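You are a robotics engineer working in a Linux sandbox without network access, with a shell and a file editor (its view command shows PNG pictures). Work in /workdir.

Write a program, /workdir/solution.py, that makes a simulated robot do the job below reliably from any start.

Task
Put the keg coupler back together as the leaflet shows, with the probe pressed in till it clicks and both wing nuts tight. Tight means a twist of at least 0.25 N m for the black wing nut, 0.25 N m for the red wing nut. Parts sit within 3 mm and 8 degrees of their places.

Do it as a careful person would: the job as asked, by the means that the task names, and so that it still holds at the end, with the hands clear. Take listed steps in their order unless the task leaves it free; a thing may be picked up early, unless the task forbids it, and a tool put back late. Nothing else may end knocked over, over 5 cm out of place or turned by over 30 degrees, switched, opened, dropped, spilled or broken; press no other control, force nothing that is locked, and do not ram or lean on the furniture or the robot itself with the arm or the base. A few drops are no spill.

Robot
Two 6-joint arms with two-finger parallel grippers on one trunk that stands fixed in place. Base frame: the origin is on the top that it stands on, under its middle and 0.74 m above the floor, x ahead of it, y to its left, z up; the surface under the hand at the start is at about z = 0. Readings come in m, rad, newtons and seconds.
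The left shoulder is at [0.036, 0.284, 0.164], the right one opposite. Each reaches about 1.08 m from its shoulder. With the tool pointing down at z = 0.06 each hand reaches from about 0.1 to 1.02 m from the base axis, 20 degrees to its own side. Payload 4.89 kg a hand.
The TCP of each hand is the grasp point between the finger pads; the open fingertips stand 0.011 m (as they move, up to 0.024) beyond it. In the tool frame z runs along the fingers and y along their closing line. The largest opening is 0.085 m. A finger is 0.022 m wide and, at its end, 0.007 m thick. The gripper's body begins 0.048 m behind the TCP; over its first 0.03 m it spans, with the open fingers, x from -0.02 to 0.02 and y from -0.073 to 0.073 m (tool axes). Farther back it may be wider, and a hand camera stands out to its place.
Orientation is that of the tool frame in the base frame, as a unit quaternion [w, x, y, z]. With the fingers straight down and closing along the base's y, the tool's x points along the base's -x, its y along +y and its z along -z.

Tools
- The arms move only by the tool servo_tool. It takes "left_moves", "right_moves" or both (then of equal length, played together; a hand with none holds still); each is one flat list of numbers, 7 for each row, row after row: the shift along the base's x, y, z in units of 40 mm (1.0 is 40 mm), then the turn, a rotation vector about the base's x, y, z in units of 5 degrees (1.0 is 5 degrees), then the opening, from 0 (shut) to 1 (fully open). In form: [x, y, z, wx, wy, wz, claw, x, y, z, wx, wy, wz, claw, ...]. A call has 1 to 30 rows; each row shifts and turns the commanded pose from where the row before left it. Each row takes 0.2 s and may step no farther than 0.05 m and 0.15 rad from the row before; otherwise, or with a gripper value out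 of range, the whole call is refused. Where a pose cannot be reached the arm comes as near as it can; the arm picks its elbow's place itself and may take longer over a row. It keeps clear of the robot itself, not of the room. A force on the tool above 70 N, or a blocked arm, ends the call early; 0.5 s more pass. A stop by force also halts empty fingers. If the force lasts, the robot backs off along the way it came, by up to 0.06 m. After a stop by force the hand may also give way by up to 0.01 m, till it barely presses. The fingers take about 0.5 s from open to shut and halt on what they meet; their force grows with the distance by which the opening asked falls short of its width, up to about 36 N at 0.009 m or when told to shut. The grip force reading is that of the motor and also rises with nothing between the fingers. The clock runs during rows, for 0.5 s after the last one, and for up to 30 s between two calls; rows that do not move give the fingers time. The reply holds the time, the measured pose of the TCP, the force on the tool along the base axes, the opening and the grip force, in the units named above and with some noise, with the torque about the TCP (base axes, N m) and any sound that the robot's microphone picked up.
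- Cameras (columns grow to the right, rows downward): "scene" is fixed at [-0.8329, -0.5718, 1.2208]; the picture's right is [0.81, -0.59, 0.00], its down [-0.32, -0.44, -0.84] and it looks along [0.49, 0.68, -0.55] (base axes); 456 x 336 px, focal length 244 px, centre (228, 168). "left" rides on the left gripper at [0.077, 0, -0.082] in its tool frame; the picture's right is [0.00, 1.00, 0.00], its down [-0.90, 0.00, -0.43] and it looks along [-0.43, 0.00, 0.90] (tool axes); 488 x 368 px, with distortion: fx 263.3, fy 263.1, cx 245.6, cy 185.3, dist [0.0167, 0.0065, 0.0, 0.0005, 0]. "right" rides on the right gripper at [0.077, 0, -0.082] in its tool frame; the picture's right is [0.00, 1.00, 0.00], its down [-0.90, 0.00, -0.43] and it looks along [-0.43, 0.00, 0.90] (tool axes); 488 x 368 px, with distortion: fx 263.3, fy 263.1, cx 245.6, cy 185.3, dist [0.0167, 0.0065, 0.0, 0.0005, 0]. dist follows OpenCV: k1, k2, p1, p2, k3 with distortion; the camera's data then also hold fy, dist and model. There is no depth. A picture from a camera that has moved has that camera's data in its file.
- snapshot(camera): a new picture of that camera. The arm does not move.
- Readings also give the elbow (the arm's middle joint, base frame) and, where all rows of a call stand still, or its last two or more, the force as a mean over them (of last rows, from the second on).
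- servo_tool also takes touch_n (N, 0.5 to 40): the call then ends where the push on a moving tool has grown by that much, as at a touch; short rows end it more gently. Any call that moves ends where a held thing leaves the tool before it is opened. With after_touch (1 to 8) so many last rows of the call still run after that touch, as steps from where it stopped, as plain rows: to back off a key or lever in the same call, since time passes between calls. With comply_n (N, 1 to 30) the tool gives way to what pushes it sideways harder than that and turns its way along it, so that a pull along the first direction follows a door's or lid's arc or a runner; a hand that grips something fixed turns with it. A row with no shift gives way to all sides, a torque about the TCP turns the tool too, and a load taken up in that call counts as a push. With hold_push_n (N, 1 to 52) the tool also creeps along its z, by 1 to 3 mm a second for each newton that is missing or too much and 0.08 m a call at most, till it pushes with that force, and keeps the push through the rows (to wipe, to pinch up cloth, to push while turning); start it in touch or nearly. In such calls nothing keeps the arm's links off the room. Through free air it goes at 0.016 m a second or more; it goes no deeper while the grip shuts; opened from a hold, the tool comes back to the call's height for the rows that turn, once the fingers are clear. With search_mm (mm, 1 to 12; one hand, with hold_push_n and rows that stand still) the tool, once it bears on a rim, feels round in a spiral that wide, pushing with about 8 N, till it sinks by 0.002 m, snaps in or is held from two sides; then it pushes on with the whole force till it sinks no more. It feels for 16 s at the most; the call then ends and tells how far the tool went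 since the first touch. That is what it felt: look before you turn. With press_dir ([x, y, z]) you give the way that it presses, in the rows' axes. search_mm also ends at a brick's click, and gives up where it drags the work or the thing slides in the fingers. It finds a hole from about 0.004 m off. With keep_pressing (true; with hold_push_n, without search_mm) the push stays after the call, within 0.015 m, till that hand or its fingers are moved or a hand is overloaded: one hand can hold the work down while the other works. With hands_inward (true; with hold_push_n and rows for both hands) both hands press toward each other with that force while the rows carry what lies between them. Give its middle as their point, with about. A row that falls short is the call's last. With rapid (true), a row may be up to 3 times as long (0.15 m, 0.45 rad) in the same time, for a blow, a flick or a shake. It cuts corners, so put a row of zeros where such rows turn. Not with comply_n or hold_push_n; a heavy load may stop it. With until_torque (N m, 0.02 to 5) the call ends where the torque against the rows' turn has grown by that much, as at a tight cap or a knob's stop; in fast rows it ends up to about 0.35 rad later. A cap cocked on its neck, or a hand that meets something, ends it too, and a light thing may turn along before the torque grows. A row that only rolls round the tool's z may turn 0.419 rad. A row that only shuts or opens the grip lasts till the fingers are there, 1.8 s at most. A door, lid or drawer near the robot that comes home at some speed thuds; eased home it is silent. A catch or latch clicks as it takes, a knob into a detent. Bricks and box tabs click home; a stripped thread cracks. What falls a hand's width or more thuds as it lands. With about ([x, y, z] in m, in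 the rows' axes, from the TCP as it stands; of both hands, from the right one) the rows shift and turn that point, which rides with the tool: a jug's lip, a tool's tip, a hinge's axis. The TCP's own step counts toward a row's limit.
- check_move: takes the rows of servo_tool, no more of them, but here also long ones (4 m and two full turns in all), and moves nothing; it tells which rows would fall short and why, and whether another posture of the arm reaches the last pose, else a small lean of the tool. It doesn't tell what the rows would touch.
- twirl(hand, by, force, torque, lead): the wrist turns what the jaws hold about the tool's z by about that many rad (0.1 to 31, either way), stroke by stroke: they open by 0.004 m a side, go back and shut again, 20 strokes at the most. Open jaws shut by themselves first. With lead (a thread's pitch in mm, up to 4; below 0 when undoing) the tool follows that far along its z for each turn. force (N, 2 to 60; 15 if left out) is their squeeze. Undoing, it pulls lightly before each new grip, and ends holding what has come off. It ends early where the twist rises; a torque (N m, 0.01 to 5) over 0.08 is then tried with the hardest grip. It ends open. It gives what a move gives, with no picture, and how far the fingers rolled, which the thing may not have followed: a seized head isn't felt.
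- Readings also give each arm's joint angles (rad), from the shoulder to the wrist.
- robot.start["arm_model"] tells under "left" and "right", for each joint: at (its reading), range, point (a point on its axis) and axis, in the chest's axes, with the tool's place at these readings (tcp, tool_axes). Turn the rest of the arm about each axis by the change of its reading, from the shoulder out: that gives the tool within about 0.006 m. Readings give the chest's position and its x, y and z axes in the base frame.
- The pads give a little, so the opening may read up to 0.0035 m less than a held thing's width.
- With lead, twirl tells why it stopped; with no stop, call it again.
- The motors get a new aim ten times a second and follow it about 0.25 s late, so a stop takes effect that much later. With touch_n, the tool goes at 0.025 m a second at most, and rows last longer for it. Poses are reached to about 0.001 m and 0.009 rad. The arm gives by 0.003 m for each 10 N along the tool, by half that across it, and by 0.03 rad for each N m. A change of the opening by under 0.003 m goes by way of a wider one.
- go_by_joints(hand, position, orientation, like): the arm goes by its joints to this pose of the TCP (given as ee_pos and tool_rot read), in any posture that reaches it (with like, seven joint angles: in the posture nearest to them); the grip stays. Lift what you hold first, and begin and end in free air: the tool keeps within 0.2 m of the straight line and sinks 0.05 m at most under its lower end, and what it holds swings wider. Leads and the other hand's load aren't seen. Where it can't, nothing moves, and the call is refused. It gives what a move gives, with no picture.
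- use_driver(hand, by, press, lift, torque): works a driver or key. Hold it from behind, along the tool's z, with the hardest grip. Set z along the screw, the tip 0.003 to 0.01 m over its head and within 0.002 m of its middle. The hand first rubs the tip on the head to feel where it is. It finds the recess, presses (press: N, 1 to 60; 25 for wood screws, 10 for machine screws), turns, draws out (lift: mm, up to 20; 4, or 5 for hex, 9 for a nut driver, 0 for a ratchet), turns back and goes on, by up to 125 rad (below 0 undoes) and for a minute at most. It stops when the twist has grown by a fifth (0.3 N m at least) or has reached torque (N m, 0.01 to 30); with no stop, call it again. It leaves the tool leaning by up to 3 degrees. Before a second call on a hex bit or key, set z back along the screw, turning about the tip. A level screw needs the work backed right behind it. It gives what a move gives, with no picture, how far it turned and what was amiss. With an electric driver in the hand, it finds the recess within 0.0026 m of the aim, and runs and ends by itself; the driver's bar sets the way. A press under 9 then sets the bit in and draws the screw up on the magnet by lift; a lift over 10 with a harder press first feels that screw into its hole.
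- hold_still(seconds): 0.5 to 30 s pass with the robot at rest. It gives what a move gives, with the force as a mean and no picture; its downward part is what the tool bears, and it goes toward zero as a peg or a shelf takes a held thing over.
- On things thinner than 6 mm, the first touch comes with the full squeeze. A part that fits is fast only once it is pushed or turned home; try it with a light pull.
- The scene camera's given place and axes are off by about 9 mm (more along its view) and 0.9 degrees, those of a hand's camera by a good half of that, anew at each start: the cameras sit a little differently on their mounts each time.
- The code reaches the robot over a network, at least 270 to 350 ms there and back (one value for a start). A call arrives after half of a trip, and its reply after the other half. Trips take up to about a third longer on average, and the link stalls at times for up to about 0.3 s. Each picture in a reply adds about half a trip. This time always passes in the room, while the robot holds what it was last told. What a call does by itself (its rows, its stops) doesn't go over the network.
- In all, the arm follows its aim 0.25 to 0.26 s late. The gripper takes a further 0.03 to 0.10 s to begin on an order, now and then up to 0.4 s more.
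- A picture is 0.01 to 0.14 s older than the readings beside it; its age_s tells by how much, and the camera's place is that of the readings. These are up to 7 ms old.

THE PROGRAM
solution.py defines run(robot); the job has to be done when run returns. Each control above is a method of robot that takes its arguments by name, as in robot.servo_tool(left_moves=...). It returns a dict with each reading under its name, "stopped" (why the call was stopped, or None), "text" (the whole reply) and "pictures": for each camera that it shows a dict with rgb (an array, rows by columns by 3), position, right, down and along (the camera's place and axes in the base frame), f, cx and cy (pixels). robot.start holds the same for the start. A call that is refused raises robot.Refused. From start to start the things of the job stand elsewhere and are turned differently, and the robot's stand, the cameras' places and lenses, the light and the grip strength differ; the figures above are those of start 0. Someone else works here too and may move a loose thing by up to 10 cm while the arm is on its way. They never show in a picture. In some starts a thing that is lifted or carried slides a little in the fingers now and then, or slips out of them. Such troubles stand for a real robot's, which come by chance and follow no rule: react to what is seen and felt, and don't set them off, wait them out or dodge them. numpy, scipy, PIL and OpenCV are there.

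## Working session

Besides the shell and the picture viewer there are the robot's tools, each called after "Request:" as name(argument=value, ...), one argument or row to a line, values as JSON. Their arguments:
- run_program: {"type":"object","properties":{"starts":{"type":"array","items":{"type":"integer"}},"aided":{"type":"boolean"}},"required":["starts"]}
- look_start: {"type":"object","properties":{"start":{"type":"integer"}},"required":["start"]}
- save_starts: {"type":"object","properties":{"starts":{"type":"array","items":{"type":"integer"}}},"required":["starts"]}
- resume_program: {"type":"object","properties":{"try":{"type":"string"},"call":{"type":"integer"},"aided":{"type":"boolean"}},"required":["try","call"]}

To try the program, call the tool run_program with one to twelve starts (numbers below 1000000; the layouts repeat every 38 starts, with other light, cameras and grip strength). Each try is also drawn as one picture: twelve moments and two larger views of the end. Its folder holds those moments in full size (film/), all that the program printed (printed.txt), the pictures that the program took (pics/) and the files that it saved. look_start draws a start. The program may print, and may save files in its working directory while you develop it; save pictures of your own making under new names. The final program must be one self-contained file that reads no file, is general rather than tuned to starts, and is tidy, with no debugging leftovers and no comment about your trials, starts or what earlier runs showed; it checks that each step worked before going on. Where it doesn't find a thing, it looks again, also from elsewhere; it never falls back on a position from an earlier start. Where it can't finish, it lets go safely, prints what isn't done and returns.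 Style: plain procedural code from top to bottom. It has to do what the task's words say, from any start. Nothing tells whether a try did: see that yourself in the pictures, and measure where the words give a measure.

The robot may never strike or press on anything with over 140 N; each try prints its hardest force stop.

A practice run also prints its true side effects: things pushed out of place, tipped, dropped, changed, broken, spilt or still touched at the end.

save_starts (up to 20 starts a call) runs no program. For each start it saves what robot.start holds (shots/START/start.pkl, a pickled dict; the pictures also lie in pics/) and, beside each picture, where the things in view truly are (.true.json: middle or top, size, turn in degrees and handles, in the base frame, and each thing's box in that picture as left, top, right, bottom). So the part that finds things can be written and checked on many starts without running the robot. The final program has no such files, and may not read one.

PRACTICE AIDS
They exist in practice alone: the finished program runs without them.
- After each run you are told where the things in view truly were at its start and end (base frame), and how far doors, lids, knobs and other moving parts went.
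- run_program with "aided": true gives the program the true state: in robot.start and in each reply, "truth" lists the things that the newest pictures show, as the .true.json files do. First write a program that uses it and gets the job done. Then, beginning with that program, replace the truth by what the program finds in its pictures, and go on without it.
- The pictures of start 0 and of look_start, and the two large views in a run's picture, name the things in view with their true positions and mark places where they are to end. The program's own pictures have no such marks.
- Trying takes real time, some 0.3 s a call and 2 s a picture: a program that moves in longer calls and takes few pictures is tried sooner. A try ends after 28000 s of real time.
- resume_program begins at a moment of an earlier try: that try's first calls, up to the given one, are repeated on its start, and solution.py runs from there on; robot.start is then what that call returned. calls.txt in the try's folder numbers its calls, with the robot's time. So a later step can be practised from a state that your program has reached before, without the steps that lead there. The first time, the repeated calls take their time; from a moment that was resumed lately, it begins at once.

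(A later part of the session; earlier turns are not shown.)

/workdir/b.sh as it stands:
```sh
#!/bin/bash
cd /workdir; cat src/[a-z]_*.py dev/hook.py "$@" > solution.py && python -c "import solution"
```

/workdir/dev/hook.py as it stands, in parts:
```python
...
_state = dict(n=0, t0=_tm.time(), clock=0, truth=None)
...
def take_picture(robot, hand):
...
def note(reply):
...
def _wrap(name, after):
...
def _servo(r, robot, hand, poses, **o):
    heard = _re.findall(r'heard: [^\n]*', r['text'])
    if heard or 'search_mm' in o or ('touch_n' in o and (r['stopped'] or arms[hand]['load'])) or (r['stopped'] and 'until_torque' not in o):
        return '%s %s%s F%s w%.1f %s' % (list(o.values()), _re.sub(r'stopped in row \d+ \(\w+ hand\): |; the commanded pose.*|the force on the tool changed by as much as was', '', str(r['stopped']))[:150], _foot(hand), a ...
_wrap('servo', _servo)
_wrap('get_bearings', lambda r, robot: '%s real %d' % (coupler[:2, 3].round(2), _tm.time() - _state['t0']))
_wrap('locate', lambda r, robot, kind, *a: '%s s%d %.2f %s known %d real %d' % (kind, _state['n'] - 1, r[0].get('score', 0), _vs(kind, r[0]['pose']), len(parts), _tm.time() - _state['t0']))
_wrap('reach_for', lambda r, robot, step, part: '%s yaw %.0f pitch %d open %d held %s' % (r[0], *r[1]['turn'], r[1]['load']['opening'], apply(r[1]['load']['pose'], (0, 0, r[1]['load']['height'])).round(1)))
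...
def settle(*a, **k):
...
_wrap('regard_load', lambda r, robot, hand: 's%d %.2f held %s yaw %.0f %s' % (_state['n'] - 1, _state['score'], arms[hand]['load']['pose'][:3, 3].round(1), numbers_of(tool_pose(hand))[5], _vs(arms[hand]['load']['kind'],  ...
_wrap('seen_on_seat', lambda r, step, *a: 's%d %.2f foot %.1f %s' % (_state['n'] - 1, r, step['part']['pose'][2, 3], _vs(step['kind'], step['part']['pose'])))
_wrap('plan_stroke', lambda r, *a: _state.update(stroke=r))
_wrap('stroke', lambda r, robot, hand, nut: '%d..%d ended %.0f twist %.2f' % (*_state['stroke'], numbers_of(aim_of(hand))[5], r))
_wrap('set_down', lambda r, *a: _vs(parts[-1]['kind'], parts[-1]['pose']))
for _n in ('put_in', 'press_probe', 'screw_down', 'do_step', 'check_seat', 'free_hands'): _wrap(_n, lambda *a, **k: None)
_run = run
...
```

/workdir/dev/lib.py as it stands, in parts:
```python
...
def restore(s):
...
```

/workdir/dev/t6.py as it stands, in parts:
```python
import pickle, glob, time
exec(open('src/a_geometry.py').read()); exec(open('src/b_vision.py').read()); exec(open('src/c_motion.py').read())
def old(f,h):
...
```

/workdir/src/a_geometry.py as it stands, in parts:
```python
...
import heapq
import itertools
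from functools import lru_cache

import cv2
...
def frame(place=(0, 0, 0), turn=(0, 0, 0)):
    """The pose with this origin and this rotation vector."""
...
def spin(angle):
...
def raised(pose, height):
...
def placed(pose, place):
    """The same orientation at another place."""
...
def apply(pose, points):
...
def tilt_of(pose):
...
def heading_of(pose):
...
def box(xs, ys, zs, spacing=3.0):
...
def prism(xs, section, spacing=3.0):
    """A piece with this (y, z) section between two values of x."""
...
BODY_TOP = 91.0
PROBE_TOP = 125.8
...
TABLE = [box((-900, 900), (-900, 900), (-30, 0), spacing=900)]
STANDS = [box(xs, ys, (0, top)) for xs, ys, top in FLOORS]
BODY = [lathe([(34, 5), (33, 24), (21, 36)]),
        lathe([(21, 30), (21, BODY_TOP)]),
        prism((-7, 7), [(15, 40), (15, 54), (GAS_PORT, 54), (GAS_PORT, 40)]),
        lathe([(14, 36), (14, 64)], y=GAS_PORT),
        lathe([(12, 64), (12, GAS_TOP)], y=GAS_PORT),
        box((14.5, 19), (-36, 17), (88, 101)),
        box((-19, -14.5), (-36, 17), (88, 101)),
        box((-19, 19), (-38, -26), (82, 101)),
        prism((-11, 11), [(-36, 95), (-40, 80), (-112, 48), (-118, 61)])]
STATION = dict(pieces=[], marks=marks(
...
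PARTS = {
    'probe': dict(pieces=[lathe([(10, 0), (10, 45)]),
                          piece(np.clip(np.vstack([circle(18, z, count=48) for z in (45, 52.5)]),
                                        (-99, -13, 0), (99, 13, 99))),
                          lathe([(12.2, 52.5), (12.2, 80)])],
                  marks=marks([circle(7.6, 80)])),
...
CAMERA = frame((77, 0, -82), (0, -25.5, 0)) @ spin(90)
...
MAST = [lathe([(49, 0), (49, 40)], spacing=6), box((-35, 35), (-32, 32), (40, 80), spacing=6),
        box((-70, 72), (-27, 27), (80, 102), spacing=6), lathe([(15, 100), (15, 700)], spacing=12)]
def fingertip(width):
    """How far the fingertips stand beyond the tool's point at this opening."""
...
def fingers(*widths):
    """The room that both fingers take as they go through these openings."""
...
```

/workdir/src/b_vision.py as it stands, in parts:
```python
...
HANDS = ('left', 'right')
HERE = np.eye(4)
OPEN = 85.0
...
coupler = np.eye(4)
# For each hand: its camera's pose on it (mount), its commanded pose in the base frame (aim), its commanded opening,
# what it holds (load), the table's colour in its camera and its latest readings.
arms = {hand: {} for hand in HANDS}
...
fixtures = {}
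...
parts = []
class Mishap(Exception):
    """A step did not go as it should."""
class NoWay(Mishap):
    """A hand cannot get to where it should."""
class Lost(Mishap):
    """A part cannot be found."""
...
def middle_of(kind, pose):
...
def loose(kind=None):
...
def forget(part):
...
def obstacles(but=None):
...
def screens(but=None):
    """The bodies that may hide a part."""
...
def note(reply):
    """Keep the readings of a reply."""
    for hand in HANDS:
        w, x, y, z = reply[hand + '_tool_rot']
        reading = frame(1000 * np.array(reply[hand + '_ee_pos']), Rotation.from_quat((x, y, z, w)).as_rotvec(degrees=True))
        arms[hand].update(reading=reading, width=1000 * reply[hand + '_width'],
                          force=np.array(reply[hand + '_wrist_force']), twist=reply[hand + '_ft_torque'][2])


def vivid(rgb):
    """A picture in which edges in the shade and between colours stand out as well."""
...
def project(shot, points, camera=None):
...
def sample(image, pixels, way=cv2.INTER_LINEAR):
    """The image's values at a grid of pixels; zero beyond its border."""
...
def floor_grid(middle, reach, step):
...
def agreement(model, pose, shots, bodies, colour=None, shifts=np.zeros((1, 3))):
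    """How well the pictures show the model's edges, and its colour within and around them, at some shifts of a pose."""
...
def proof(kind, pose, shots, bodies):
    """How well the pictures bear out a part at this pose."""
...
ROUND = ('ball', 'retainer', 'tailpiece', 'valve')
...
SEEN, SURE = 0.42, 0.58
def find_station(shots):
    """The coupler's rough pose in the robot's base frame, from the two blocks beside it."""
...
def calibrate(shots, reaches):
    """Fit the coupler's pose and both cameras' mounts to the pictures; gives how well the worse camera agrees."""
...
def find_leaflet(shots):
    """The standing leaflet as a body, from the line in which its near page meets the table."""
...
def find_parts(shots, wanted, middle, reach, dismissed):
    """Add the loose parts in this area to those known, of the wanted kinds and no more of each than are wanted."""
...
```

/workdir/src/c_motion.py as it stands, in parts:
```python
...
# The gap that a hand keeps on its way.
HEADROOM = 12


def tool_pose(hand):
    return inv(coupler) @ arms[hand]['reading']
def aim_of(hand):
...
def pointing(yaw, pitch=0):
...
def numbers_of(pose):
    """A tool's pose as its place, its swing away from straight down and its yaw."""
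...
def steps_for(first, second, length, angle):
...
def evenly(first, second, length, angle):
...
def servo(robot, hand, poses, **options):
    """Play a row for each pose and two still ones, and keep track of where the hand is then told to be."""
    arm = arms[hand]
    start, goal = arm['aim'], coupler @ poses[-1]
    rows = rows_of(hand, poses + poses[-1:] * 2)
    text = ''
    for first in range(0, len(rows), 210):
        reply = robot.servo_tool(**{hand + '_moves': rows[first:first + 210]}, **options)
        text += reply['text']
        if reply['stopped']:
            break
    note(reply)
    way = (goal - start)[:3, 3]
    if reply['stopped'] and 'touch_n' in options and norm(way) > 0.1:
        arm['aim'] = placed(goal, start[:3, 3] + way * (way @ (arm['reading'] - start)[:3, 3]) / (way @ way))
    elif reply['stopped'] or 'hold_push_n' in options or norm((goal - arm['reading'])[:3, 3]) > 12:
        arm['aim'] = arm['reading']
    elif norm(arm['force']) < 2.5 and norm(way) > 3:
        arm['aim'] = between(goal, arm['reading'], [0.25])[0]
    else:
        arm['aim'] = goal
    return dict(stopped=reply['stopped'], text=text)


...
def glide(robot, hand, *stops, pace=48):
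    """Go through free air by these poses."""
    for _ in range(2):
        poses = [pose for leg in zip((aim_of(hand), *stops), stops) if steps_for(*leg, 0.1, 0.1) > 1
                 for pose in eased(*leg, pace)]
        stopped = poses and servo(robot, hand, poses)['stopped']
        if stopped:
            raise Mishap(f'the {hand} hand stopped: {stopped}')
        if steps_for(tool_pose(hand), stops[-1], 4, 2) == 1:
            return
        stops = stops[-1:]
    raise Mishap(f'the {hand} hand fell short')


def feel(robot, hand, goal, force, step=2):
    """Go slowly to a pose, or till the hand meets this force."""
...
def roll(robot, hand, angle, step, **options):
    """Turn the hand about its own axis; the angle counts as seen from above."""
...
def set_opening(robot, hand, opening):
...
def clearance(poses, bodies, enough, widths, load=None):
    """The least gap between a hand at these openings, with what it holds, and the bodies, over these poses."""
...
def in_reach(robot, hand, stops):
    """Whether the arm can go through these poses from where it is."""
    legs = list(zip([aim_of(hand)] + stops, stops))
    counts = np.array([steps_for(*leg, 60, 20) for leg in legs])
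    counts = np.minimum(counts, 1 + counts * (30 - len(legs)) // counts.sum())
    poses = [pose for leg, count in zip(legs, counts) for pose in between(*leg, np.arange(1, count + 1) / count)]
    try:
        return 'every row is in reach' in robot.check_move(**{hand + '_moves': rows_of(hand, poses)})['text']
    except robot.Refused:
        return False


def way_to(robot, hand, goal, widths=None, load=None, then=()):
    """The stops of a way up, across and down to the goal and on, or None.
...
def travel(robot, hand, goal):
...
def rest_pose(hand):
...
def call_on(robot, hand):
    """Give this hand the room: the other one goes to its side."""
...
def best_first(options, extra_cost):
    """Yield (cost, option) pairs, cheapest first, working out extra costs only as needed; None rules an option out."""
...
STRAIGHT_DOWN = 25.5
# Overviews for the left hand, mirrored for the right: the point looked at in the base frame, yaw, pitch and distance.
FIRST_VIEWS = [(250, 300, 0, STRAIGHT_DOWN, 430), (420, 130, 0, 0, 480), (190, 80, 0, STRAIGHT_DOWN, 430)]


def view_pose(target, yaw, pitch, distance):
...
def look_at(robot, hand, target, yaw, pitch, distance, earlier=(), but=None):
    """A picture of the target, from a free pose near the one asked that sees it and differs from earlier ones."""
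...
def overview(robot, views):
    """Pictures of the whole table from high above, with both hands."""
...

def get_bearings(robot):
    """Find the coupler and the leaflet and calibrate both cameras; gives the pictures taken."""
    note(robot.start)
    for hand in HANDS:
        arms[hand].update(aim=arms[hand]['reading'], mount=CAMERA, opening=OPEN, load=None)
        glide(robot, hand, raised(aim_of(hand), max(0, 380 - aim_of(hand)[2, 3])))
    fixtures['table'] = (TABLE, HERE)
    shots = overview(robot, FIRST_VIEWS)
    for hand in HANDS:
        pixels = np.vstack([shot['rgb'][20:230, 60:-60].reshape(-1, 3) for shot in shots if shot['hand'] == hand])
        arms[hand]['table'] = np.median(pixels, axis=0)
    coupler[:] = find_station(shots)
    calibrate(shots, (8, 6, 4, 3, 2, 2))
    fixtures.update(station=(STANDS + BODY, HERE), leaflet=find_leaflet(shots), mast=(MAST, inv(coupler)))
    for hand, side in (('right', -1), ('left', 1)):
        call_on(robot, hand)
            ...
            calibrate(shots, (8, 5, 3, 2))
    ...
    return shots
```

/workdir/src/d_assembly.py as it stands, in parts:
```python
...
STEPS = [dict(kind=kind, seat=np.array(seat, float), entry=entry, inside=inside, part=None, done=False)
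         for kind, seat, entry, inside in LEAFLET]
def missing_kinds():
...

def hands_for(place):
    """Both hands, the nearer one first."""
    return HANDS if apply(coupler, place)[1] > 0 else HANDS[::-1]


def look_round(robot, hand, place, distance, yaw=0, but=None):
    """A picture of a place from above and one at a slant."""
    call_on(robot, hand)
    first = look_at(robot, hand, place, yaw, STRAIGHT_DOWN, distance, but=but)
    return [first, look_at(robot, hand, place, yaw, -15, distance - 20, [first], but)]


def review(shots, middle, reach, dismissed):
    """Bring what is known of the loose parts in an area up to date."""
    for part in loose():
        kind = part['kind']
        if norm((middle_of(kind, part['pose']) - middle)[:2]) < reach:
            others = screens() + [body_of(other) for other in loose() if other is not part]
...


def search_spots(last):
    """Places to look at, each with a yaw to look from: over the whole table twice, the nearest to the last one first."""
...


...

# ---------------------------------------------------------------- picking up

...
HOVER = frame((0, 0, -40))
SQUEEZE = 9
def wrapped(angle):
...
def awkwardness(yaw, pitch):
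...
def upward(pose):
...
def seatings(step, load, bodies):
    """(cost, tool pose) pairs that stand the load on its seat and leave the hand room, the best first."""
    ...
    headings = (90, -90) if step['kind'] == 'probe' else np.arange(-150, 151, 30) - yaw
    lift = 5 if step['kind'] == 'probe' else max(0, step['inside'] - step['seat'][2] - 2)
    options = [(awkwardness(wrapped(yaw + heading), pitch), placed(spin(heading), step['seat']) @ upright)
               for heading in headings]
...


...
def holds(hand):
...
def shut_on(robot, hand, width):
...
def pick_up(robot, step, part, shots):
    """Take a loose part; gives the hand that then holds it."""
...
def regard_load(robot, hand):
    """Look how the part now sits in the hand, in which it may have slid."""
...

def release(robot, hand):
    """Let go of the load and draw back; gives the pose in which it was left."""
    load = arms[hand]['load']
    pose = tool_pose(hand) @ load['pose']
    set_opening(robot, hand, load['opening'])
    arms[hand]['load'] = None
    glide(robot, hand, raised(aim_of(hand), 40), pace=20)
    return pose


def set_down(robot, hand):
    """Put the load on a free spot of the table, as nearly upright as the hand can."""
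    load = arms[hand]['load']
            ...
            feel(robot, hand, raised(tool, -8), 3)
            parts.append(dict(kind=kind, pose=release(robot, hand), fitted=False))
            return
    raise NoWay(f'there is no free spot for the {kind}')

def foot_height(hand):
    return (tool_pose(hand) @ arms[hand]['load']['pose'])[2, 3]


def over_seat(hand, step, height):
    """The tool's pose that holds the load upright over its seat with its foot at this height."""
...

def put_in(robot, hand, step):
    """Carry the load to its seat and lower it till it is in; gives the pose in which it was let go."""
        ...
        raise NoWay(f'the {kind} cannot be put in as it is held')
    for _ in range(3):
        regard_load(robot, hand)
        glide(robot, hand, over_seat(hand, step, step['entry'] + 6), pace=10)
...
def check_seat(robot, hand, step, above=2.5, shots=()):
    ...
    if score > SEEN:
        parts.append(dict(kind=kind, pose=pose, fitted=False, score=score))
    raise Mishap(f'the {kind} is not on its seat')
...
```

View /workdir/v/a.png

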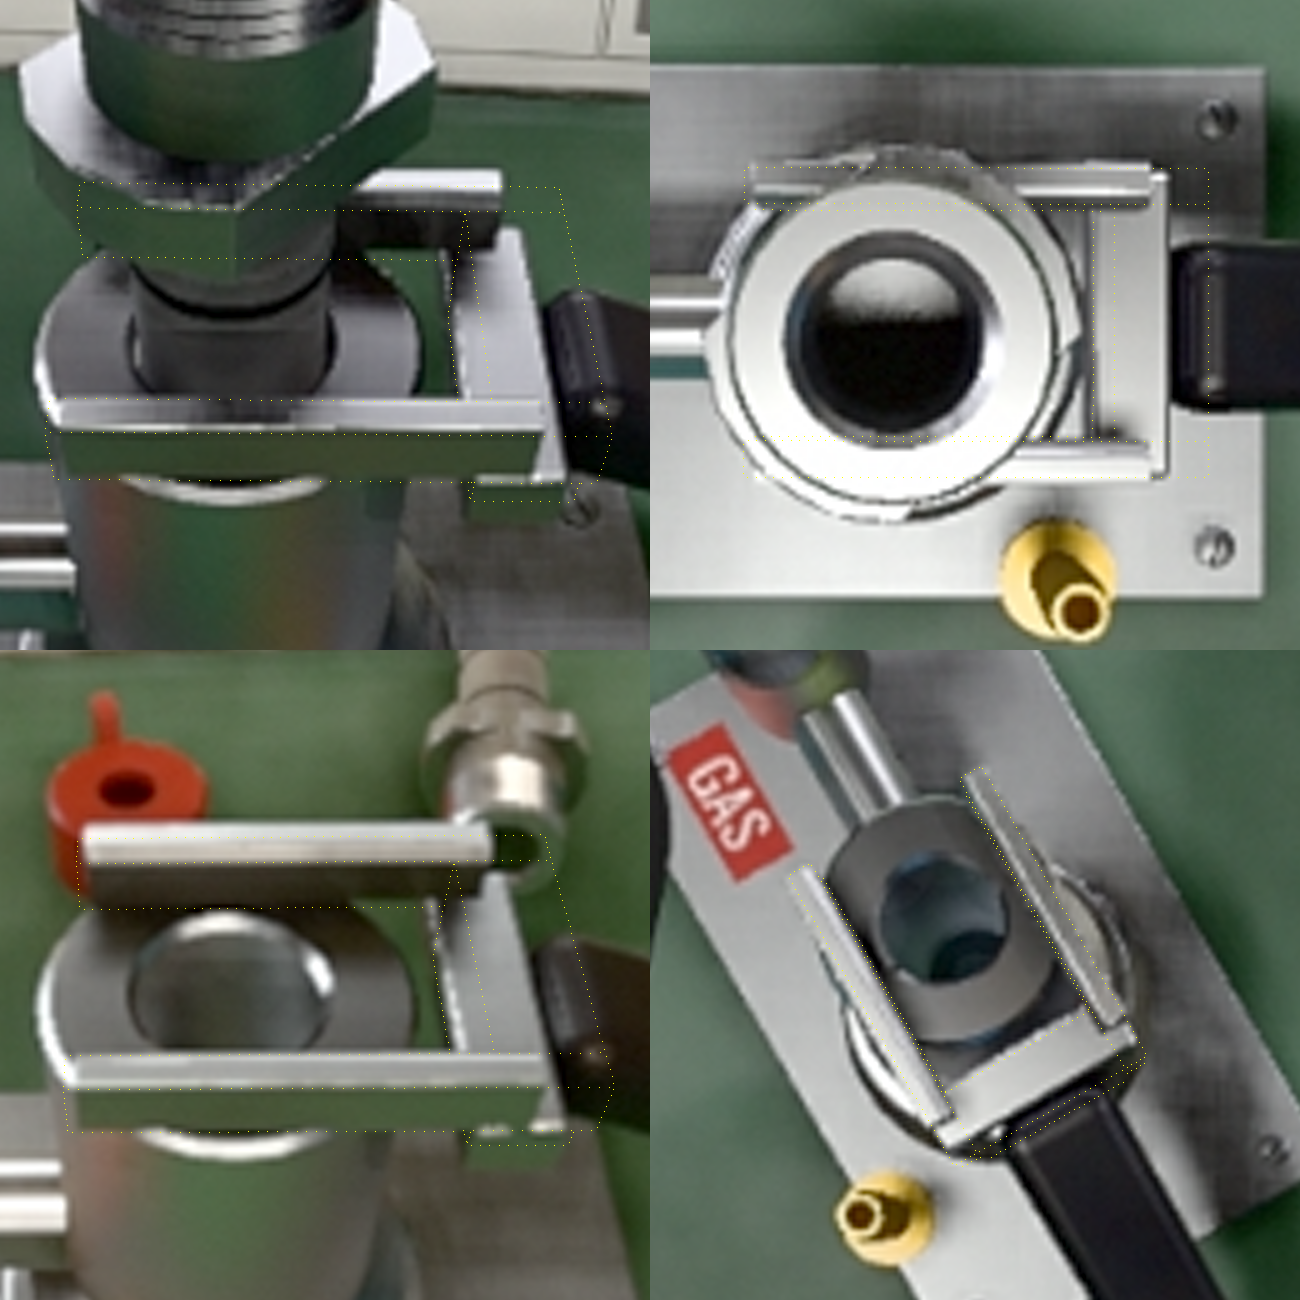

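```bash
cd /workdir && python - <<'EOF'
def edit(p,*pairs):
    s=open(p).read()
    for a,b in pairs:
        assert s.count(a)==1,(p,s.count(a),a)
        s=s.replace(a,b)
    open(p,'w').write(s)
def between(p,a,b,new):
    s=open(p).read(); i=s.index(a); j=s.index(b,i) if b else len(s)
    open(p,'w').write(s[:i]+new+s[j:])

edit('src/a_geometry.py',("""        box((14.5, 19), (-36, 17), (88, 101)),
        box((-19, -14.5), (-36, 17), (88, 101)),
        box((-19, 19), (-38, -26), (82, 101)),
        prism((-11, 11), [(-36, 95), (-40, 80), (-112, 48), (-118, 61)])]""",
"""        box((14, 18), (-30, 16), (BODY_TOP, 99)),
        box((-18, -14), (-30, 16), (BODY_TOP, 99)),
        box((-19, 19), (-34, -24), (84, BODY_TOP)),
        prism((-11, 11), [(-34, 95), (-34, 80), (-112, 48), (-118, 61)])]"""))

edit('src/b_vision.py',
("""# For each hand: its camera's pose on it (mount), its commanded pose in the base frame (aim), its commanded opening,
# what it holds (load), the table's colour in its camera and its latest readings.""",
"""# For each hand: where its arm stands (foot), its camera's pose on it (mount), its commanded pose in the base frame
# (aim), its commanded opening, what it holds (load), the table's colour in its camera and its latest readings."""),
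("""width=1000 * reply[hand + '_width'],
                          force=np.array(reply[hand + '_wrist_force']), twist=reply[hand + '_ft_torque'][2])""",
"""width=1000 * reply[hand + '_width'], force=np.array(reply[hand + '_wrist_force']))"""),
("parts.append(dict(kind=kind, pose=pose, fitted=False, score=score))","parts.append(dict(kind=kind, pose=pose, fitted=False))"))

edit('src/c_motion.py',
("""HEADROOM = 12
""","""HEADROOM = 12
# How near a wrist may come to its arm's foot; any nearer and the elbow swings out over the table's rear edge.
ELBOW_ROOM = 270
"""),
("""    way = (goal - start)[:3, 3]
    if reply""","""    way = (goal - start)[:3, 3]
    free = norm(arm['force']) < 2.5
    if reply"""),
("""    elif reply['stopped'] or 'hold_push_n' in options or norm((goal - arm['reading'])[:3, 3]) > 12:
        arm['aim'] = arm['reading']
    elif norm(arm['force']) < 2.5 and norm(way) > 3:""",
"""    elif reply['stopped'] or 'hold_push_n' in options or steps_for(goal, arm['reading'], 3 if free else 12, 2) > 1:
        arm['aim'] = arm['reading']
    elif free and norm(way) > 3:"""),
("""    for _ in range(2):
        poses = [pose for leg""","""    for _ in range(3):
        poses = [pose for leg"""),
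("""    try:
        return 'every row""","""    spans = [norm((apply(coupler @ pose, (0, 0, -242)) - arms[hand]['foot'])[:2]) for pose in [aim_of(hand)] + poses]
    if min(spans) < min(ELBOW_ROOM, spans[0] - 10):
        return False
    try:
        return 'every row"""),
("""# Overviews for the left hand, mirrored for the right: the point looked at in the base frame, yaw, pitch and distance.
FIRST_VIEWS = [(250, 300, 0, STRAIGHT_DOWN, 430), (420, 130, 0, 0, 480), (190, 80, 0, STRAIGHT_DOWN, 430)]
""","""# Overviews for the left hand, mirrored for the right: the point looked at in the base frame, yaw, pitch and distance.
FIRST_VIEWS = [(250, 300, 0, STRAIGHT_DOWN, 430), (420, 130, 0, 0, 480), (190, 80, 0, STRAIGHT_DOWN, 430)]
OTHER_VIEWS = [(330, 380, -40, STRAIGHT_DOWN, 470), (380, 0, -50, 0, 480), (220, 0, -80, 10, 470)]
"""))
between('src/c_motion.py','def get_bearings','',
'''def get_bearings(robot, views):
    """Find the coupler and the leaflet and calibrate both cameras; gives the pictures taken."""
    coupler[:] = HERE
    fixtures.clear()
    fixtures.update(table=(TABLE, HERE), mast=(MAST, HERE))
    for hand in HANDS:
        arms[hand]['mount'] = CAMERA
        glide(robot, hand, raised(aim_of(hand), max(0, 380 - aim_of(hand)[2, 3])))
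    shots = overview(robot, views)
    for hand in HANDS:
        pixels = np.vstack([shot['rgb'][20:230, 60:-60].reshape(-1, 3) for shot in shots if shot['hand'] == hand])
        arms[hand]['table'] = np.median(pixels, axis=0)
    coupler[:] = find_station(shots)
    calibrate(shots, (8, 6, 4, 3, 2, 2))
    fixtures.update(station=(STANDS + BODY, HERE), leaflet=find_leaflet(shots), mast=(MAST, inv(coupler)))
    for hand, side in (('right', -1), ('left', 1)):
        call_on(robot, hand)
        for y, yaw, pitch, distance in ((-60, 60 * side, STRAIGHT_DOWN, 200), (0, 0, STRAIGHT_DOWN, 170),
                                        (0, 0, -5, 150), (40, -70 * side, 5, 170)):
            shots.append(look_at(robot, hand, (0, y, 105), yaw, pitch, distance))
            calibrate(shots, (8, 5, 3, 2))
    if calibrate(shots, (2, 1.5, 1.5)) < SEEN:
        raise Mishap('the pictures of the coupler do not agree')
    return shots
''')

D='src/d_assembly.py'
between(D,'def search_spots','# ---------------------------------------------------------------- picking up',
'''def survey(shots, dismissed):
    """Add the loose parts that these pictures show anywhere on the table."""
    find_parts(shots, missing_kinds(), apply(inv(coupler), (260, 0, 0))[:2], (290, 520), dismissed)


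def search_spots(last):
    """Places to look at, each with a yaw to look from: over the whole table twice, the nearest to the last one first."""
    spots = apply(inv(coupler), [(x, y, 0) for x in (90, 240, 390) for y in range(-400, 401, 200)])
    spots = sorted(spots, key=lambda spot: norm((spot - last)[:2]))
    return [(spot, 0) for spot in spots] + [(spot, -80 * np.sign(apply(coupler, spot)[1])) for spot in spots]


def locate(robot, kind, last):
    """A loose part of this kind as it lies now, and the close pictures that show it."""
    searches = [(last, 0), FIRST_VIEWS + OTHER_VIEWS, *search_spots(last)]
    dismissed = []
    while searches and len(dismissed) < 12:
        if loose(kind):
            part = min(loose(kind), key=lambda part: tilt_of(part['pose']))
            place = middle_of(kind, part['pose'])
            shots = look_round(robot, place, 220, but=part)
            if part['pose'][2, 3] < 40:
                forget(part)
            review(shots, place, 120, dismissed)
            for part in loose(kind):
                if norm(middle_of(kind, part['pose']) - place) < 35:
                    return part, shots
            dismissed.append((kind, place))
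            searches.insert(0, (place * (1, 1, 0), 0))
        elif isinstance(searches[0], list):
            survey(overview(robot, searches.pop(0)), dismissed)
        else:
            spot, yaw = searches.pop(0)
            with suppress(NoWay):
                review(look_round(robot, spot, 320, yaw), spot, 160, dismissed)
    raise Lost(f'the {kind} is nowhere to be seen')


''')
between(D,'def hands_for','def review',
'''def hands_for(place):
    """Both hands, the better placed one first: the nearer one, unless the place is close to its arm's foot."""
    spans = {hand: norm((apply(coupler, place) - arms[hand]['foot'])[:2]) for hand in HANDS}
    return sorted(HANDS, key=lambda hand: (spans[hand] < ELBOW_ROOM - 30, spans[hand]))


def look_round(robot, place, distance, yaw=0, but=None):
    """A picture of a place from above and one at a slant."""
    for hand in hands_for(place):
        call_on(robot, hand)
        with suppress(NoWay):
            first = look_at(robot, hand, place, yaw, STRAIGHT_DOWN, distance, but=but)
            return [first, look_at(robot, hand, place, yaw, -15, distance - 20, [first], but)]
    raise NoWay('no hand has a view of the place')


''')
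edit('src/a_geometry.py',("import itertools\n","import itertools\nfrom contextlib import suppress\n"))
edit(D,("""    lift = 5 if step['kind'] == 'probe' else max(0, step['inside'] - step['seat'][2] - 2)
""","""    lift = np.clip(step['inside'] - step['seat'][2] - 2, 0, 15)
"""))
between(D,'def release','def set_down',
'''def release(robot, hand):
    """Let go of the load and draw back."""
    set_opening(robot, hand, arms[hand]['load']['opening'])
    arms[hand]['load'] = None
    glide(robot, hand, raised(aim_of(hand), 40), pace=20)


def load_pose(hand):
    return tool_pose(hand) @ arms[hand]['load']['pose']


''')
edit(D,("""            parts.append(dict(kind=kind, pose=release(robot, hand), fitted=False))
""","""            parts.append(dict(kind=kind, pose=load_pose(hand), fitted=False))
            release(robot, hand)
"""),
("""def foot_height(hand):
    return (tool_pose(hand) @ arms[hand]['load']['pose'])[2, 3]


""",""))
between(D,'def put_in','',
'''def count_as_in(step, pose):
    step['part'] = dict(kind=step['kind'], pose=placed(pose, step['seat']), fitted=True)
    parts.append(step['part'])


def put_in(robot, hand, step):
    """Carry the load to its seat, lower it till it is in and let go."""
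    load = arms[hand]['load']
    kind, high = step['kind'], step['entry'] + 22
    for _, tool in seatings(step, load, obstacles()):
        if way := way_to(robot, hand, raised(tool, high - step['seat'][2]), load=load, then=[tool]):
            glide(robot, hand, *way, pace=30)
            break
    else:
        raise NoWay(f'the {kind} has to be taken in another grip')
    for _ in range(3):
        regard_load(robot, hand)
        glide(robot, hand, over_seat(hand, step, step['entry'] + 6), pace=10)
        feel(robot, hand, over_seat(hand, step, step['seat'][2] - 3), 3, step=1.5)
        if holds(hand) and load_pose(hand)[2, 3] > step['inside']:
            servo(robot, hand, [aim_of(hand)], hold_push_n=6, search_mm=4, press_dir=[0, 0, -1])
        if not holds(hand):
            raise Mishap(f'the {kind} has slipped out')
        if load_pose(hand)[2, 3] <= step['inside']:
            count_as_in(step, load_pose(hand))
            release(robot, hand)
            return
        glide(robot, hand, raised(aim_of(hand), high - load_pose(hand)[2, 3]), pace=10)
    raise Mishap(f'the {kind} does not go in')


# ---------------------------------------------------------------- checking a seat

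def seen_on_seat(step, shots, above):
    """Whether the pictures show the part upright on its seat, or at most so far above it; its pose is fitted to them."""
    kind, part = step['kind'], step['part']
    bodies = screens(part)
    poses = [placed(spin(heading), step['seat'] + (0, 0, height)) for height in np.arange(-2, above + 3, 2)
             for heading in ([0] if kind in ROUND else range(0, 180, 5))]
    poses.sort(key=lambda pose: -agreement(PARTS[kind], pose, shots, bodies)[0, 0])
    spreads = 0.3, 0.3, 3, 3, 3, 0.01 if kind in ROUND else 10
    pose, score = max((settle(kind, pose, shots, bodies, spreads, (4, 3, 2, 1.5)) for pose in poses[:3]), key=lambda fit: fit[1])
    offset = pose[:3, 3] - step['seat']
    part['pose'] = placed(spin(heading_of(pose)), step['seat'] + (0, 0, np.clip(offset[2], 0, above)))
    return score > SEEN and norm(offset[:2]) < 2.5 and -3 < offset[2] < above and tilt_of(pose) < 7


def take_back(step):
    forget(step['part'])
    step.update(part=None, done=False)


def check_seat(robot, step, shots=(), above=2.5):
    """Make sure that a part is on its seat, or at most so far above it; if not, it counts as loose again."""
    kind = step['kind']
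    if shots and seen_on_seat(step, shots, above):
        return
    shots = look_round(robot, middle_of(kind, frame(step['seat'])), 160, but=step['part'])
    if seen_on_seat(step, shots, above):
        return
    take_back(step)
    perches = [placed(spin(heading) @ frame(turn=(0, tilt, 0)), step['seat'] + (0, 0, height))
               for height in np.linspace(0, step['entry'] - step['seat'][2], 5)
               for tilt in (0, 12, 25) for heading in range(0, 360, 30)]
    perches.sort(key=lambda pose: -proof(kind, pose, shots, screens()))
    pose, score = max((settle(kind, pose, shots, screens(), (4, 4, 4, 10, 10, 10), (6, 4, 3, 2, 1.5)) for pose in perches[:10]),
                      key=lambda fit: fit[1])
    if score > SEEN:
        parts.append(dict(kind=kind, pose=pose, fitted=False))
    raise Mishap(f'the {kind} is not on its seat')


def look_into_probe(robot):
    """The brightness across the probe's bore where the ball comes to lie, as logarithms."""
    hand = hands_for((0, 0, 0))[0]
    call_on(robot, hand)
    shot = look_at(robot, hand, (0, 0, PROBE_TOP), 0, STRAIGHT_DOWN, 130, but=STEPS[0]['part'])
    points = floor_grid((0, 0), (3.5, 3.5), 0.5).reshape(-1, 3) + (0, 0, 108)
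    return np.log(sample(shot['rgb'].mean(2), project(shot, points)[None]) + 10)


def check_ball(robot, step):
    """Make sure that the probe's bore no longer looks as it did when empty."""
    if abs(look_into_probe(robot) - step['empty']).mean() < 0.4:
        take_back(step)
        raise Mishap('the ball is not in the probe')


# ---------------------------------------------------------------- pressing the probe home

PROBE_WIDTH = 24.4
COLLAR_TOP = 52.5


def press_probe(robot, hand, step):
    """Grip the probe with the fingertips on its collar, square the flats to the rails and press till it clicks."""
    def grip(yaw, foot):
        return placed(pointing(yaw), (0, 0, foot + COLLAR_TOP + fingertip(PROBE_WIDTH)))

    pose, home = step['part']['pose'], step['seat'][2]
    askew = wrapped(2 * (heading_of(pose) - 90)) / 2
    arms[hand]['opening'] = PROBE_WIDTH + 8
    travel(robot, hand, grip(askew, pose[2, 3] + 45))
    feel(robot, hand, grip(askew, pose[2, 3] + 2), 5, step=4)
    if tool_pose(hand)[2, 3] > grip(0, pose[2, 3] + 8)[2, 3]:
        raise Mishap('the fingers met the probe')
    shut_on(robot, hand, PROBE_WIDTH)
    if abs(askew) > 1:
        roll(robot, hand, -askew, 4)
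    clicked = 'snap' in feel(robot, hand, grip(0, home - 15), 34)['text']
    proud = tool_pose(hand)[2, 3] - grip(0, home)[2, 3]
    set_opening(robot, hand, PROBE_WIDTH + 6)
    glide(robot, hand, grip(0, home + 50), pace=20)
    if abs(proud) > (4 if clicked else 1):
        raise Mishap('the probe does not go home')
    step['part']['pose'] = placed(spin(90), step['seat'])


# ---------------------------------------------------------------- screwing a nut down

NUT_WIDTH = 34
NUT_OPENING = 41
# The twist in N m at which a nut is snug, and the push in N, at least 20 mm from its axis, that makes it tight.
SNUG, TIGHT = 0.18, 23


def nut_grip(step, yaw):
    return placed(pointing(yaw), (*step['seat'][:2], step['part']['pose'][2, 3] + 7 + fingertip(NUT_WIDTH)))


def plan_stroke(hand, step):
    """The yaws at which the longest free clockwise stroke begins and ends, with the fingers between the wings."""
    bodies = obstacles(step['part'])
    yaws = np.arange(105, -166, -3) if hand == 'left' else np.arange(165, -106, -3)
    turns = [clearance([nut_grip(step, yaw)], bodies, 2, (NUT_WIDTH,)) >= 2 for yaw in yaws] + [False]
    opens = [clearance(upward(nut_grip(step, yaw))[:3], bodies, 1.5, (NUT_WIDTH, NUT_OPENING)) >= 1.5 for yaw in yaws]
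    strokes = []
    for first, start in enumerate(yaws):
        askew = abs(wrapped(2 * (start - heading_of(step['part']['pose'])))) / 2
        if askew <= 41 and opens[first]:
            strokes += [((start - yaws[last]) * (1 - (askew / 70) ** 2), start, yaws[last])
                        for last in range(first + 1, turns.index(False, first)) if opens[last]]
    if not strokes:
        raise NoWay(f'there is no room to turn the {step["kind"]}')
    return max(strokes)[1:]


def stroke(robot, hand, step):
    """Grip the nut, turn it as far as the hand can or till it is snug, and let go; gives whether it is snug."""
    start, end = plan_stroke(hand, step)
    arms[hand]['opening'] = NUT_OPENING
    if norm((aim_of(hand)[:3, 3] - step['seat'])[:2]) > 5 or abs(arms[hand]['width'] - NUT_OPENING) > 3:
        travel(robot, hand, raised(nut_grip(step, start), 45))
    elif abs(turn := start - numbers_of(aim_of(hand))[5]) > 10:
        roll(robot, hand, turn, 20)
    glide(robot, hand, raised(nut_grip(step, start), 22), pace=20)
    if feel(robot, hand, nut_grip(step, start), 8, step=5)['stopped']:
        raise Mishap(f'the fingers met the {step["kind"]}')
    set_opening(robot, hand, NUT_WIDTH - SQUEEZE)
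    snug = bool(roll(robot, hand, end - start, 15, hold_push_n=5, until_torque=SNUG)['stopped'])
    set_opening(robot, hand, NUT_OPENING)
    glide(robot, hand, raised(nut_grip(step, numbers_of(aim_of(hand))[5]), 26), pace=20)
    return snug


def wing_pushes(step):
    """Straight ways, as (start, end), along which the shut fingertips push a wing clockwise, the best first."""
    nut = step['part']['pose']
    bodies = obstacles(step['part'])
    options = []
    for wing, turn in itertools.product((0, 180), (0, 90, 180, 270)):
        along, across = (13, 11) if turn % 180 else (11, 13)
        start, end = (nut @ spin(wing) @ placed(pointing(turn), (20.5 + along, y, 8 + fingertip(0)))
                      for y in (across + 7, across - 12))
        options.append((awkwardness(numbers_of(start)[5], 0) + (0 if turn % 180 else 0.5), (start, end)))

    def extra_cost(push):
        room = clearance([*upward(push[0]), *evenly(*push, 5, 5), *upward(push[1])], bodies, 8, (0,))
        return (8 - room) ** 2 / 8 if room > 2 else None

    return (push for _, push in best_first(options, extra_cost))


def tighten(robot, hand, step):
    """Push a wing with the shut fingertips; gives whether the nut withstands the whole push."""
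    for start, end in wing_pushes(step):
        if way := way_to(robot, hand, raised(start, 45), (0, round(arms[hand]['width'])), then=[start, end]):
            arms[hand]['opening'] = 0
            glide(robot, hand, *way)
            if feel(robot, hand, start, 6, step=5)['stopped']:
                raise Mishap(f'the fingers met the {step["kind"]}')
            tight = 'as much as was asked' in str(feel(robot, hand, end, TIGHT, step=0.8)['stopped'])
            back = between(aim_of(hand), start, [0.6])[0]
            glide(robot, hand, back, raised(back, 45), pace=15)
            return tight
    raise NoWay(f'there is no room to push a wing of the {step["kind"]}')


def screw_down(robot, hand, step):
    """Turn the nut stroke by stroke till it is snug, then push it tight."""
    snug = False
    for _ in range(30):
        check_seat(robot, step, [take_picture(robot, hand)], 10)
        call_on(robot, hand)
        if snug and tighten(robot, hand, step):
            return
        snug = False if snug else stroke(robot, hand, step)
    raise Mishap(f'the {step["kind"]} does not get tight')


# ---------------------------------------------------------------- the job

def do_step(robot, step):
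    """Do one step of the leaflet, or what is left of it, and check it."""
    kind = step['kind']
    if kind == 'ball' and 'empty' not in step:
        step['empty'] = look_into_probe(robot)
    if step['part']:
        hand = hands_for(step['seat'])[0]
        call_on(robot, hand)
        look_at(robot, hand, step['seat'], 0, 0, 200, but=step['part'])
    else:
        part, shots = locate(robot, kind, step.get('last', step['seat']) * (1, 1, 0))
        step['last'] = part['pose'][:3, 3]
        hand = pick_up(robot, step, part, shots)
        put_in(robot, hand, step)
    if kind == 'probe':
        check_seat(robot, step, [take_picture(robot, hand)], 24)
        call_on(robot, hand)
        press_probe(robot, hand, step)
    elif kind == 'ball':
        check_ball(robot, step)
    elif kind.endswith('nut'):
        screw_down(robot, hand, step)
        check_seat(robot, step)
    else:
        check_seat(robot, step, [take_picture(robot, hand)])
    step['done'] = True


def free_hands(robot, step):
    """After a mishap: put down whatever is still held, or else open the fingers and draw back."""
    for hand in HANDS:
        if holds(hand):
            set_down(robot, hand)
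            continue
        if arms[hand]['load']:
            step['last'] = load_pose(hand)[:3, 3]
            if not step['part'] and norm((step['last'] - step['seat'])[:2]) < 15 and step['last'][2] > step['seat'][2] - 9:
                count_as_in(step, load_pose(hand))
        if arms[hand]['load'] or tool_pose(hand)[2, 3] < 200:
            arms[hand]['load'] = None
            set_opening(robot, hand, max(arms[hand]['width'] + 7, arms[hand]['opening']))
            glide(robot, hand, aim_of(hand) @ HOVER, pace=20)


def assemble(robot):
    """Work through the leaflet; a step that goes wrong is tried again from how things then are."""
    mishaps = 0
    while mishaps < 16 and (left := [step for step in STEPS if not step['done']]):
        try:
            do_step(robot, left[0])
        except Mishap as mishap:
            print(mishap)
            mishaps += 16 if isinstance(mishap, Lost) else 1
            for _ in range(3):
                with suppress(Mishap):
                    free_hands(robot, left[0])
                    break


def run(robot):
    note(robot.start)
    for hand in HANDS:
        arms[hand].update(aim=arms[hand]['reading'], opening=OPEN, load=None,
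                          foot=1000 * np.array(robot.start['arm_model'][hand]['point'][0]))
    for views in (FIRST_VIEWS, OTHER_VIEWS + FIRST_VIEWS):
        try:
            survey(get_bearings(robot, views), [])
        except Mishap as mishap:
            print(mishap)
        else:
            assemble(robot)
            break
    for hand in HANDS:
        with suppress(Mishap):
            travel(robot, hand, rest_pose(hand))
    left = [step['kind'] for step in STEPS if not step['done']]
    print('Not done: ' + ', '.join(left) if left else 'The coupler is back together.')
''')

H='dev/hook.py'
s=open(H).read()
s=s.replace("_wrap('get_bearings', lambda r, robot:","_wrap('get_bearings', lambda r, *a:")
s=s.replace("r[0].get('score', 0), _vs","_state['score'], _vs")
s=s.replace("'s%d %.2f foot %.1f %s' % (_state['n'] - 1, r, step","'s%d %s %.2f foot %.1f %s' % (_state['n'] - 1, 'ok' if r else 'NOT', _state['score'], step")
s=s.replace("'%d..%d ended %.0f twist %.2f' % (*_state['stroke'], numbers_of(aim_of(hand))[5], r))","'%d..%d ended %.0f snug %d' % (*_state['stroke'], numbers_of(aim_of(hand))[5], r))\n_wrap('tighten', lambda r, robot, hand, nut: 'yaw %.0f tight %d' % (numbers_of(aim_of(hand))[5], r))")
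s=s.replace("'check_seat', 'free_hands')","'check_seat', 'check_ball', 'free_hands')")
s=s.replace("(r['stopped'] and 'until_torque' not in o)","r['stopped']")
s=s.replace("'%s %s%s F%s w%.1f %s' % (","'%s %s%s F%s T%.2f w%.1f %s' % (").replace("arms[hand]['force'].round(0), arms","arms[hand]['force'].round(0), _state['reply'][hand + '_ft_torque'][2], arms")
s=s.replace(" + (' TEXT ' + r['text'][:300].replace('\\n', '/') if 'search_mm' in o and not r['stopped'] else '')","")
open(H,'w').write(s)
EOF
./b.sh
cat > dev/t25.py <<'EOF'
exec(open('dev/lib.py').read())
s=pickle.load(open('runs/021_start7/s063.pkl','rb')); s['rgb']=s['rgb'].astype('f'); s['vivid']=vivid(s['rgb']); restore(s)
for bh in (138,90,45):
  [p for p in parts if p['kind']=='black nut'][0]['pose']=frame((0,0,117),(0,0,bh))
  o=[]
  for h in range(0,180,20):
    STEPS[7]['part']=dict(kind='red nut',pose=frame((0,72,73.5),(0,0,h)))
    L=list(wing_pushes(STEPS[7])); o.append((h,len(L),numbers_of(L[0][0])[[0,1,5]].round().astype(int).tolist()))
  print(bh,o)
t=time.time(); print(seen_on_seat(STEPS[7],[s],10),STEPS[7]['part']['pose'][:3,3],heading_of(STEPS[7]['part']['pose']),time.time()-t)
for d,n in (('022_start2',18),('022_start4',18),('022_start4',20),('022_start2',20),('022_start3',18)):
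  s=pickle.load(open('runs/%s/s%03d.pkl'%(d,n),'rb')); s['rgb']=s['rgb'].astype('f'); s['vivid']=vivid(s['rgb']); restore(s)
  STEPS[0]['part']=[p for p in parts if p['kind']=='probe'][0]
  t=time.time(); print(seen_on_seat(STEPS[0],[s],24),STEPS[0]['part']['pose'][:3,3],heading_of(STEPS[0]['part']['pose']),time.time()-t)
EOF
python dev/t25.py
```

```text
138 [(0, 6, [32, 92, 0]), (20, 6, [23, 102, 20]), (40, 4, [11, 108, 40]), (60, 4, [-2, 109, 60]), (80, 4, [-14, 106, 80]), (100, 4, [-25, 100, -80]), (120, 6, [-33, 89, -60]), (140, 6, [-37, 77, -40]), (160, 8, [-36, 64, -20])]
90 [(0, 8, [32, 92, 0]), (20, 4, [23, 102, 20]), (40, 4, [11, 108, 40]), (60, 4, [-2, 109, 60]), (80, 4, [-14, 106, 80]), (100, 4, [-25, 100, -80]), (120, 4, [-33, 89, -60]), (140, 6, [-37, 77, -40]), (160, 6, [-36, 64, -20])]
45 [(0, 8, [32, 92, 0]), (20, 6, [23, 102, 20]), (40, 4, [11, 108, 40]), (60, 4, [-2, 109, 60]), (80, 4, [-14, 106, 80]), (100, 4, [-25, 100, -80]), (120, 4, [-33, 89, -60]), (140, 6, [-37, 77, -40]), (160, 6, [-36, 64, -20])]
True [ 0.         72.         76.83651238] 1.7936945077121562 0.5910995006561279
True [ 0.          0.         51.39353555] 95.13526456703615 0.8685951232910156
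True [ 0.          0.         53.74143757] 99.20127726462495 0.8596441745758057
True [ 0.          0.         53.20864953] 95.03966953292256 0.8060989379882812
True [ 0.          0.         52.28555145] 91.59750714948862 0.8133203983306885
True [ 0.          0.         51.27520287] 89.59317075541674 0.8764283657073975
```

```bash
cd /workdir && python - <<'EOF'
p='src/d_assembly.py'; s=open(p).read()
s=s.replace("look_at(robot, hand, step['seat'], 0, 0, 200, but=step['part'])","look_at(robot, hand, middle_of(kind, step['part']['pose']), 0, 0, 150, but=step['part'])")
open(p,'w').write(s)
EOF
./b.sh
```

```text
(no output)
```

Request:
run_program(
  starts=[0,1,2,3,4,5,6,8,9,10],
  aided=true,
)

```text
start 0: the program ran to its end; ended at 4 s after 2 calls; force stops 0; side effects: none; picture: runs/023_start0/film.png
truly, at the start (base frame, m): ball retainer middle [0.381, 0.077, 0.008], turned 91.0 degrees; black wing nut middle [0.443, -0.158, 0.012], turned 160.0 degrees; leaflet middle [0.583, 0.161, 0.133], turned -95.0 degrees
truly, at the end (base frame, m): ball retainer middle [0.381, 0.077, 0.008], turned 91.0 degrees; black wing nut middle [0.443, -0.158, 0.012], turned 160.0 degrees; leaflet middle [0.583, 0.161, 0.133], turned -95.0 degrees
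no way is free for the right hand
no way is free for the right hand
Not done: probe, ball, retainer, tailpiece, black nut, valve, tailpiece, red nut

start 1: the program ran to its end; ended at 2 s after 1 calls; force stops 0; side effects: none; picture: runs/023_start1/film.png
truly, at the start (base frame, m): ball retainer middle [0.412, -0.303, 0.008], turned 118.0 degrees; brass tailpiece middle [0.387, -0.387, 0.018], turned -180.0 degrees; gas check valve middle [0.39, 0.159, 0.011], turned -170.0 degrees; coupler probe middle [0.12, -0.077, 0.04], turned 117.0 degrees; leaflet middle [0.617, -0.046, 0.133], turned -91.0 degrees
truly, at the end (base frame, m): ball retainer middle [0.412, -0.303, 0.008], turned 118.0 degrees; brass tailpiece middle [0.387, -0.387, 0.018], turned -180.0 degrees; gas check valve middle [0.39, 0.159, 0.011], turned -170.0 degrees; coupler probe middle [0.12, -0.077, 0.04], turned 117.0 degrees; leaflet middle [0.617, -0.046, 0.133], turned -91.0 degrees
no way is free for the right hand
no way is free for the right hand
Not done: probe, ball, retainer, tailpiece, black nut, valve, tailpiece, red nut

start 2: the program ran to its end; ended at 6 s after 3 calls; force stops 0; side effects: none; picture: runs/023_start2/film.png
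truly, at the start (base frame, m): brass tailpiece middle [0.379, -0.41, 0.018], turned -21.0 degrees; coupler probe middle [0.354, -0.237, 0.04], turned 28.0 degrees; red wing nut middle [0.433, -0.045, 0.012], turned -167.0 degrees; leaflet middle [0.603, -0.074, 0.133], turned -87.0 degrees
truly, at the end (base frame, m): brass tailpiece middle [0.379, -0.41, 0.018], turned -21.0 degrees; coupler probe middle [0.354, -0.237, 0.04], turned 28.0 degrees; red wing nut middle [0.433, -0.045, 0.012], turned -167.0 degrees; leaflet middle [0.603, -0.074, 0.133], turned -87.0 degrees
no way is free for the right hand
no way is free for the right hand
Not done: probe, ball, retainer, tailpiece, black nut, valve, tailpiece, red nut

start 3: the program ran to its end; ended at 2 s after 1 calls; force stops 0; side effects: none; picture: runs/023_start3/film.png
truly, at the start (base frame, m): red wing nut middle [0.402, 0.052, 0.012], turned -45.0 degrees; leaflet middle [0.582, -0.043, 0.133], turned -97.0 degrees; spirit level middle [0.85, 0.0, 0.046], turned 90.0 degrees
truly, at the end (base frame, m): red wing nut middle [0.402, 0.052, 0.012], turned -45.0 degrees; leaflet middle [0.582, -0.043, 0.133], turned -97.0 degrees
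no way is free for the right hand
no way is free for the right hand
Not done: probe, ball, retainer, tailpiece, black nut, valve, tailpiece, red nut

start 4: the program ran to its end; ended at 4 s after 2 calls; force stops 0; side effects: none; picture: runs/023_start4/film.png
truly, at the start (base frame, m): leaflet middle [0.526, 0.052, 0.133], turned -93.0 degrees; spirit level middle [0.8, 0.1, 0.046], turned 90.0 degrees
truly, at the end (base frame, m): leaflet middle [0.526, 0.052, 0.133], turned -93.0 degrees; spirit level middle [0.8, 0.1, 0.046], turned 90.0 degrees
no way is free for the right hand
no way is free for the right hand
Not done: probe, ball, retainer, tailpiece, black nut, valve, tailpiece, red nut

start 5: the program ran to its end; ended at 4 s after 2 calls; force stops 0; side effects: none; picture: runs/023_start5/film.png
truly, at the start (base frame, m): coupler probe middle [0.413, -0.255, 0.04], turned -101.0 degrees; red wing nut middle [0.406, 0.012, 0.012], turned 146.0 degrees; leaflet middle [0.592, 0.02, 0.133], turned -98.0 degrees; spirit level middle [0.85, 0.0, 0.046], turned 90.0 degrees
truly, at the end (base frame, m): coupler probe middle [0.413, -0.255, 0.04], turned -101.0 degrees; red wing nut middle [0.406, 0.012, 0.012], turned 146.0 degrees; leaflet middle [0.592, 0.02, 0.133], turned -98.0 degrees; spirit level middle [0.85, 0.0, 0.046], turned 90.0 degrees
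no way is free for the right hand
no way is free for the right hand
Not done: probe, ball, retainer, tailpiece, black nut, valve, tailpiece, red nut

start 6: the program ran to its end; ended at 2 s after 1 calls; force stops 0; side effects: none; picture: runs/023_start6/film.png
truly, at the start (base frame, m): black wing nut middle [0.176, 0.039, 0.012], turned 135.0 degrees; red wing nut middle [0.108, -0.059, 0.012], turned -180.0 degrees; leaflet middle [0.508, 0.134, 0.133], turned -97.0 degrees; spirit level middle [0.8, 0.05, 0.046], turned 90.0 degrees
truly, at the end (base frame, m): black wing nut middle [0.176, 0.039, 0.012], turned 135.0 degrees; red wing nut middle [0.108, -0.059, 0.012], turned -180.0 degrees; leaflet middle [0.508, 0.134, 0.133], turned -97.0 degrees; spirit level middle [0.8, 0.05, 0.046], turned 90.0 degrees
no way is free for the right hand
no way is free for the right hand
Not done: probe, ball, retainer, tailpiece, black nut, valve, tailpiece, red nut

start 8: the program ran to its end; ended at 4 s after 2 calls; force stops 0; side effects: none; picture: runs/023_start8/film.png
truly, at the start (base frame, m): leaflet middle [0.517, 0.101, 0.133], turned -93.0 degrees; spirit level middle [0.8, 0.0, 0.046], turned 90.0 degrees
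truly, at the end (base frame, m): leaflet middle [0.517, 0.101, 0.133], turned -93.0 degrees; spirit level middle [0.8, 0.0, 0.046], turned 90.0 degrees
no way is free for the right hand
no way is free for the right hand
Not done: probe, ball, retainer, tailpiece, black nut, valve, tailpiece, red nut

start 9: the program ran to its end; ended at 4 s after 2 calls; force stops 0; side effects: none; picture: runs/023_start9/film.png
truly, at the start (base frame, m): coupler probe middle [0.404, -0.31, 0.04], turned 140.0 degrees; black wing nut middle [0.307, 0.129, 0.012], turned -77.0 degrees; leaflet middle [0.48, 0.083, 0.133], turned -98.0 degrees; spirit level middle [0.75, 0.05, 0.046], turned 90.0 degrees
truly, at the end (base frame, m): coupler probe middle [0.404, -0.31, 0.04], turned 140.0 degrees; black wing nut middle [0.307, 0.129, 0.012], turned -77.0 degrees; leaflet middle [0.48, 0.083, 0.133], turned -98.0 degrees; spirit level middle [0.75, 0.05, 0.046], turned 90.0 degrees
no way is free for the right hand
no way is free for the right hand
Not done: probe, ball, retainer, tailpiece, black nut, valve, tailpiece, red nut

start 10: the program ran to its end; ended at 4 s after 2 calls; force stops 0; side effects: none; picture: runs/023_start10/film.png
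truly, at the start (base frame, m): black wing nut middle [0.4, -0.147, 0.012], turned -43.0 degrees; leaflet middle [0.588, 0.015, 0.133], turned -95.0 degrees; spirit level middle [0.85, 0.0, 0.046], turned 90.0 degrees
truly, at the end (base frame, m): black wing nut middle [0.4, -0.147, 0.012], turned -43.0 degrees; leaflet middle [0.588, 0.015, 0.133], turned -95.0 degrees; spirit level middle [0.85, 0.0, 0.046], turned 90.0 degrees
no way is free for the right hand
no way is free for the right hand
Not done: probe, ball, retainer, tailpiece, black nut, valve, tailpiece, red nut
```

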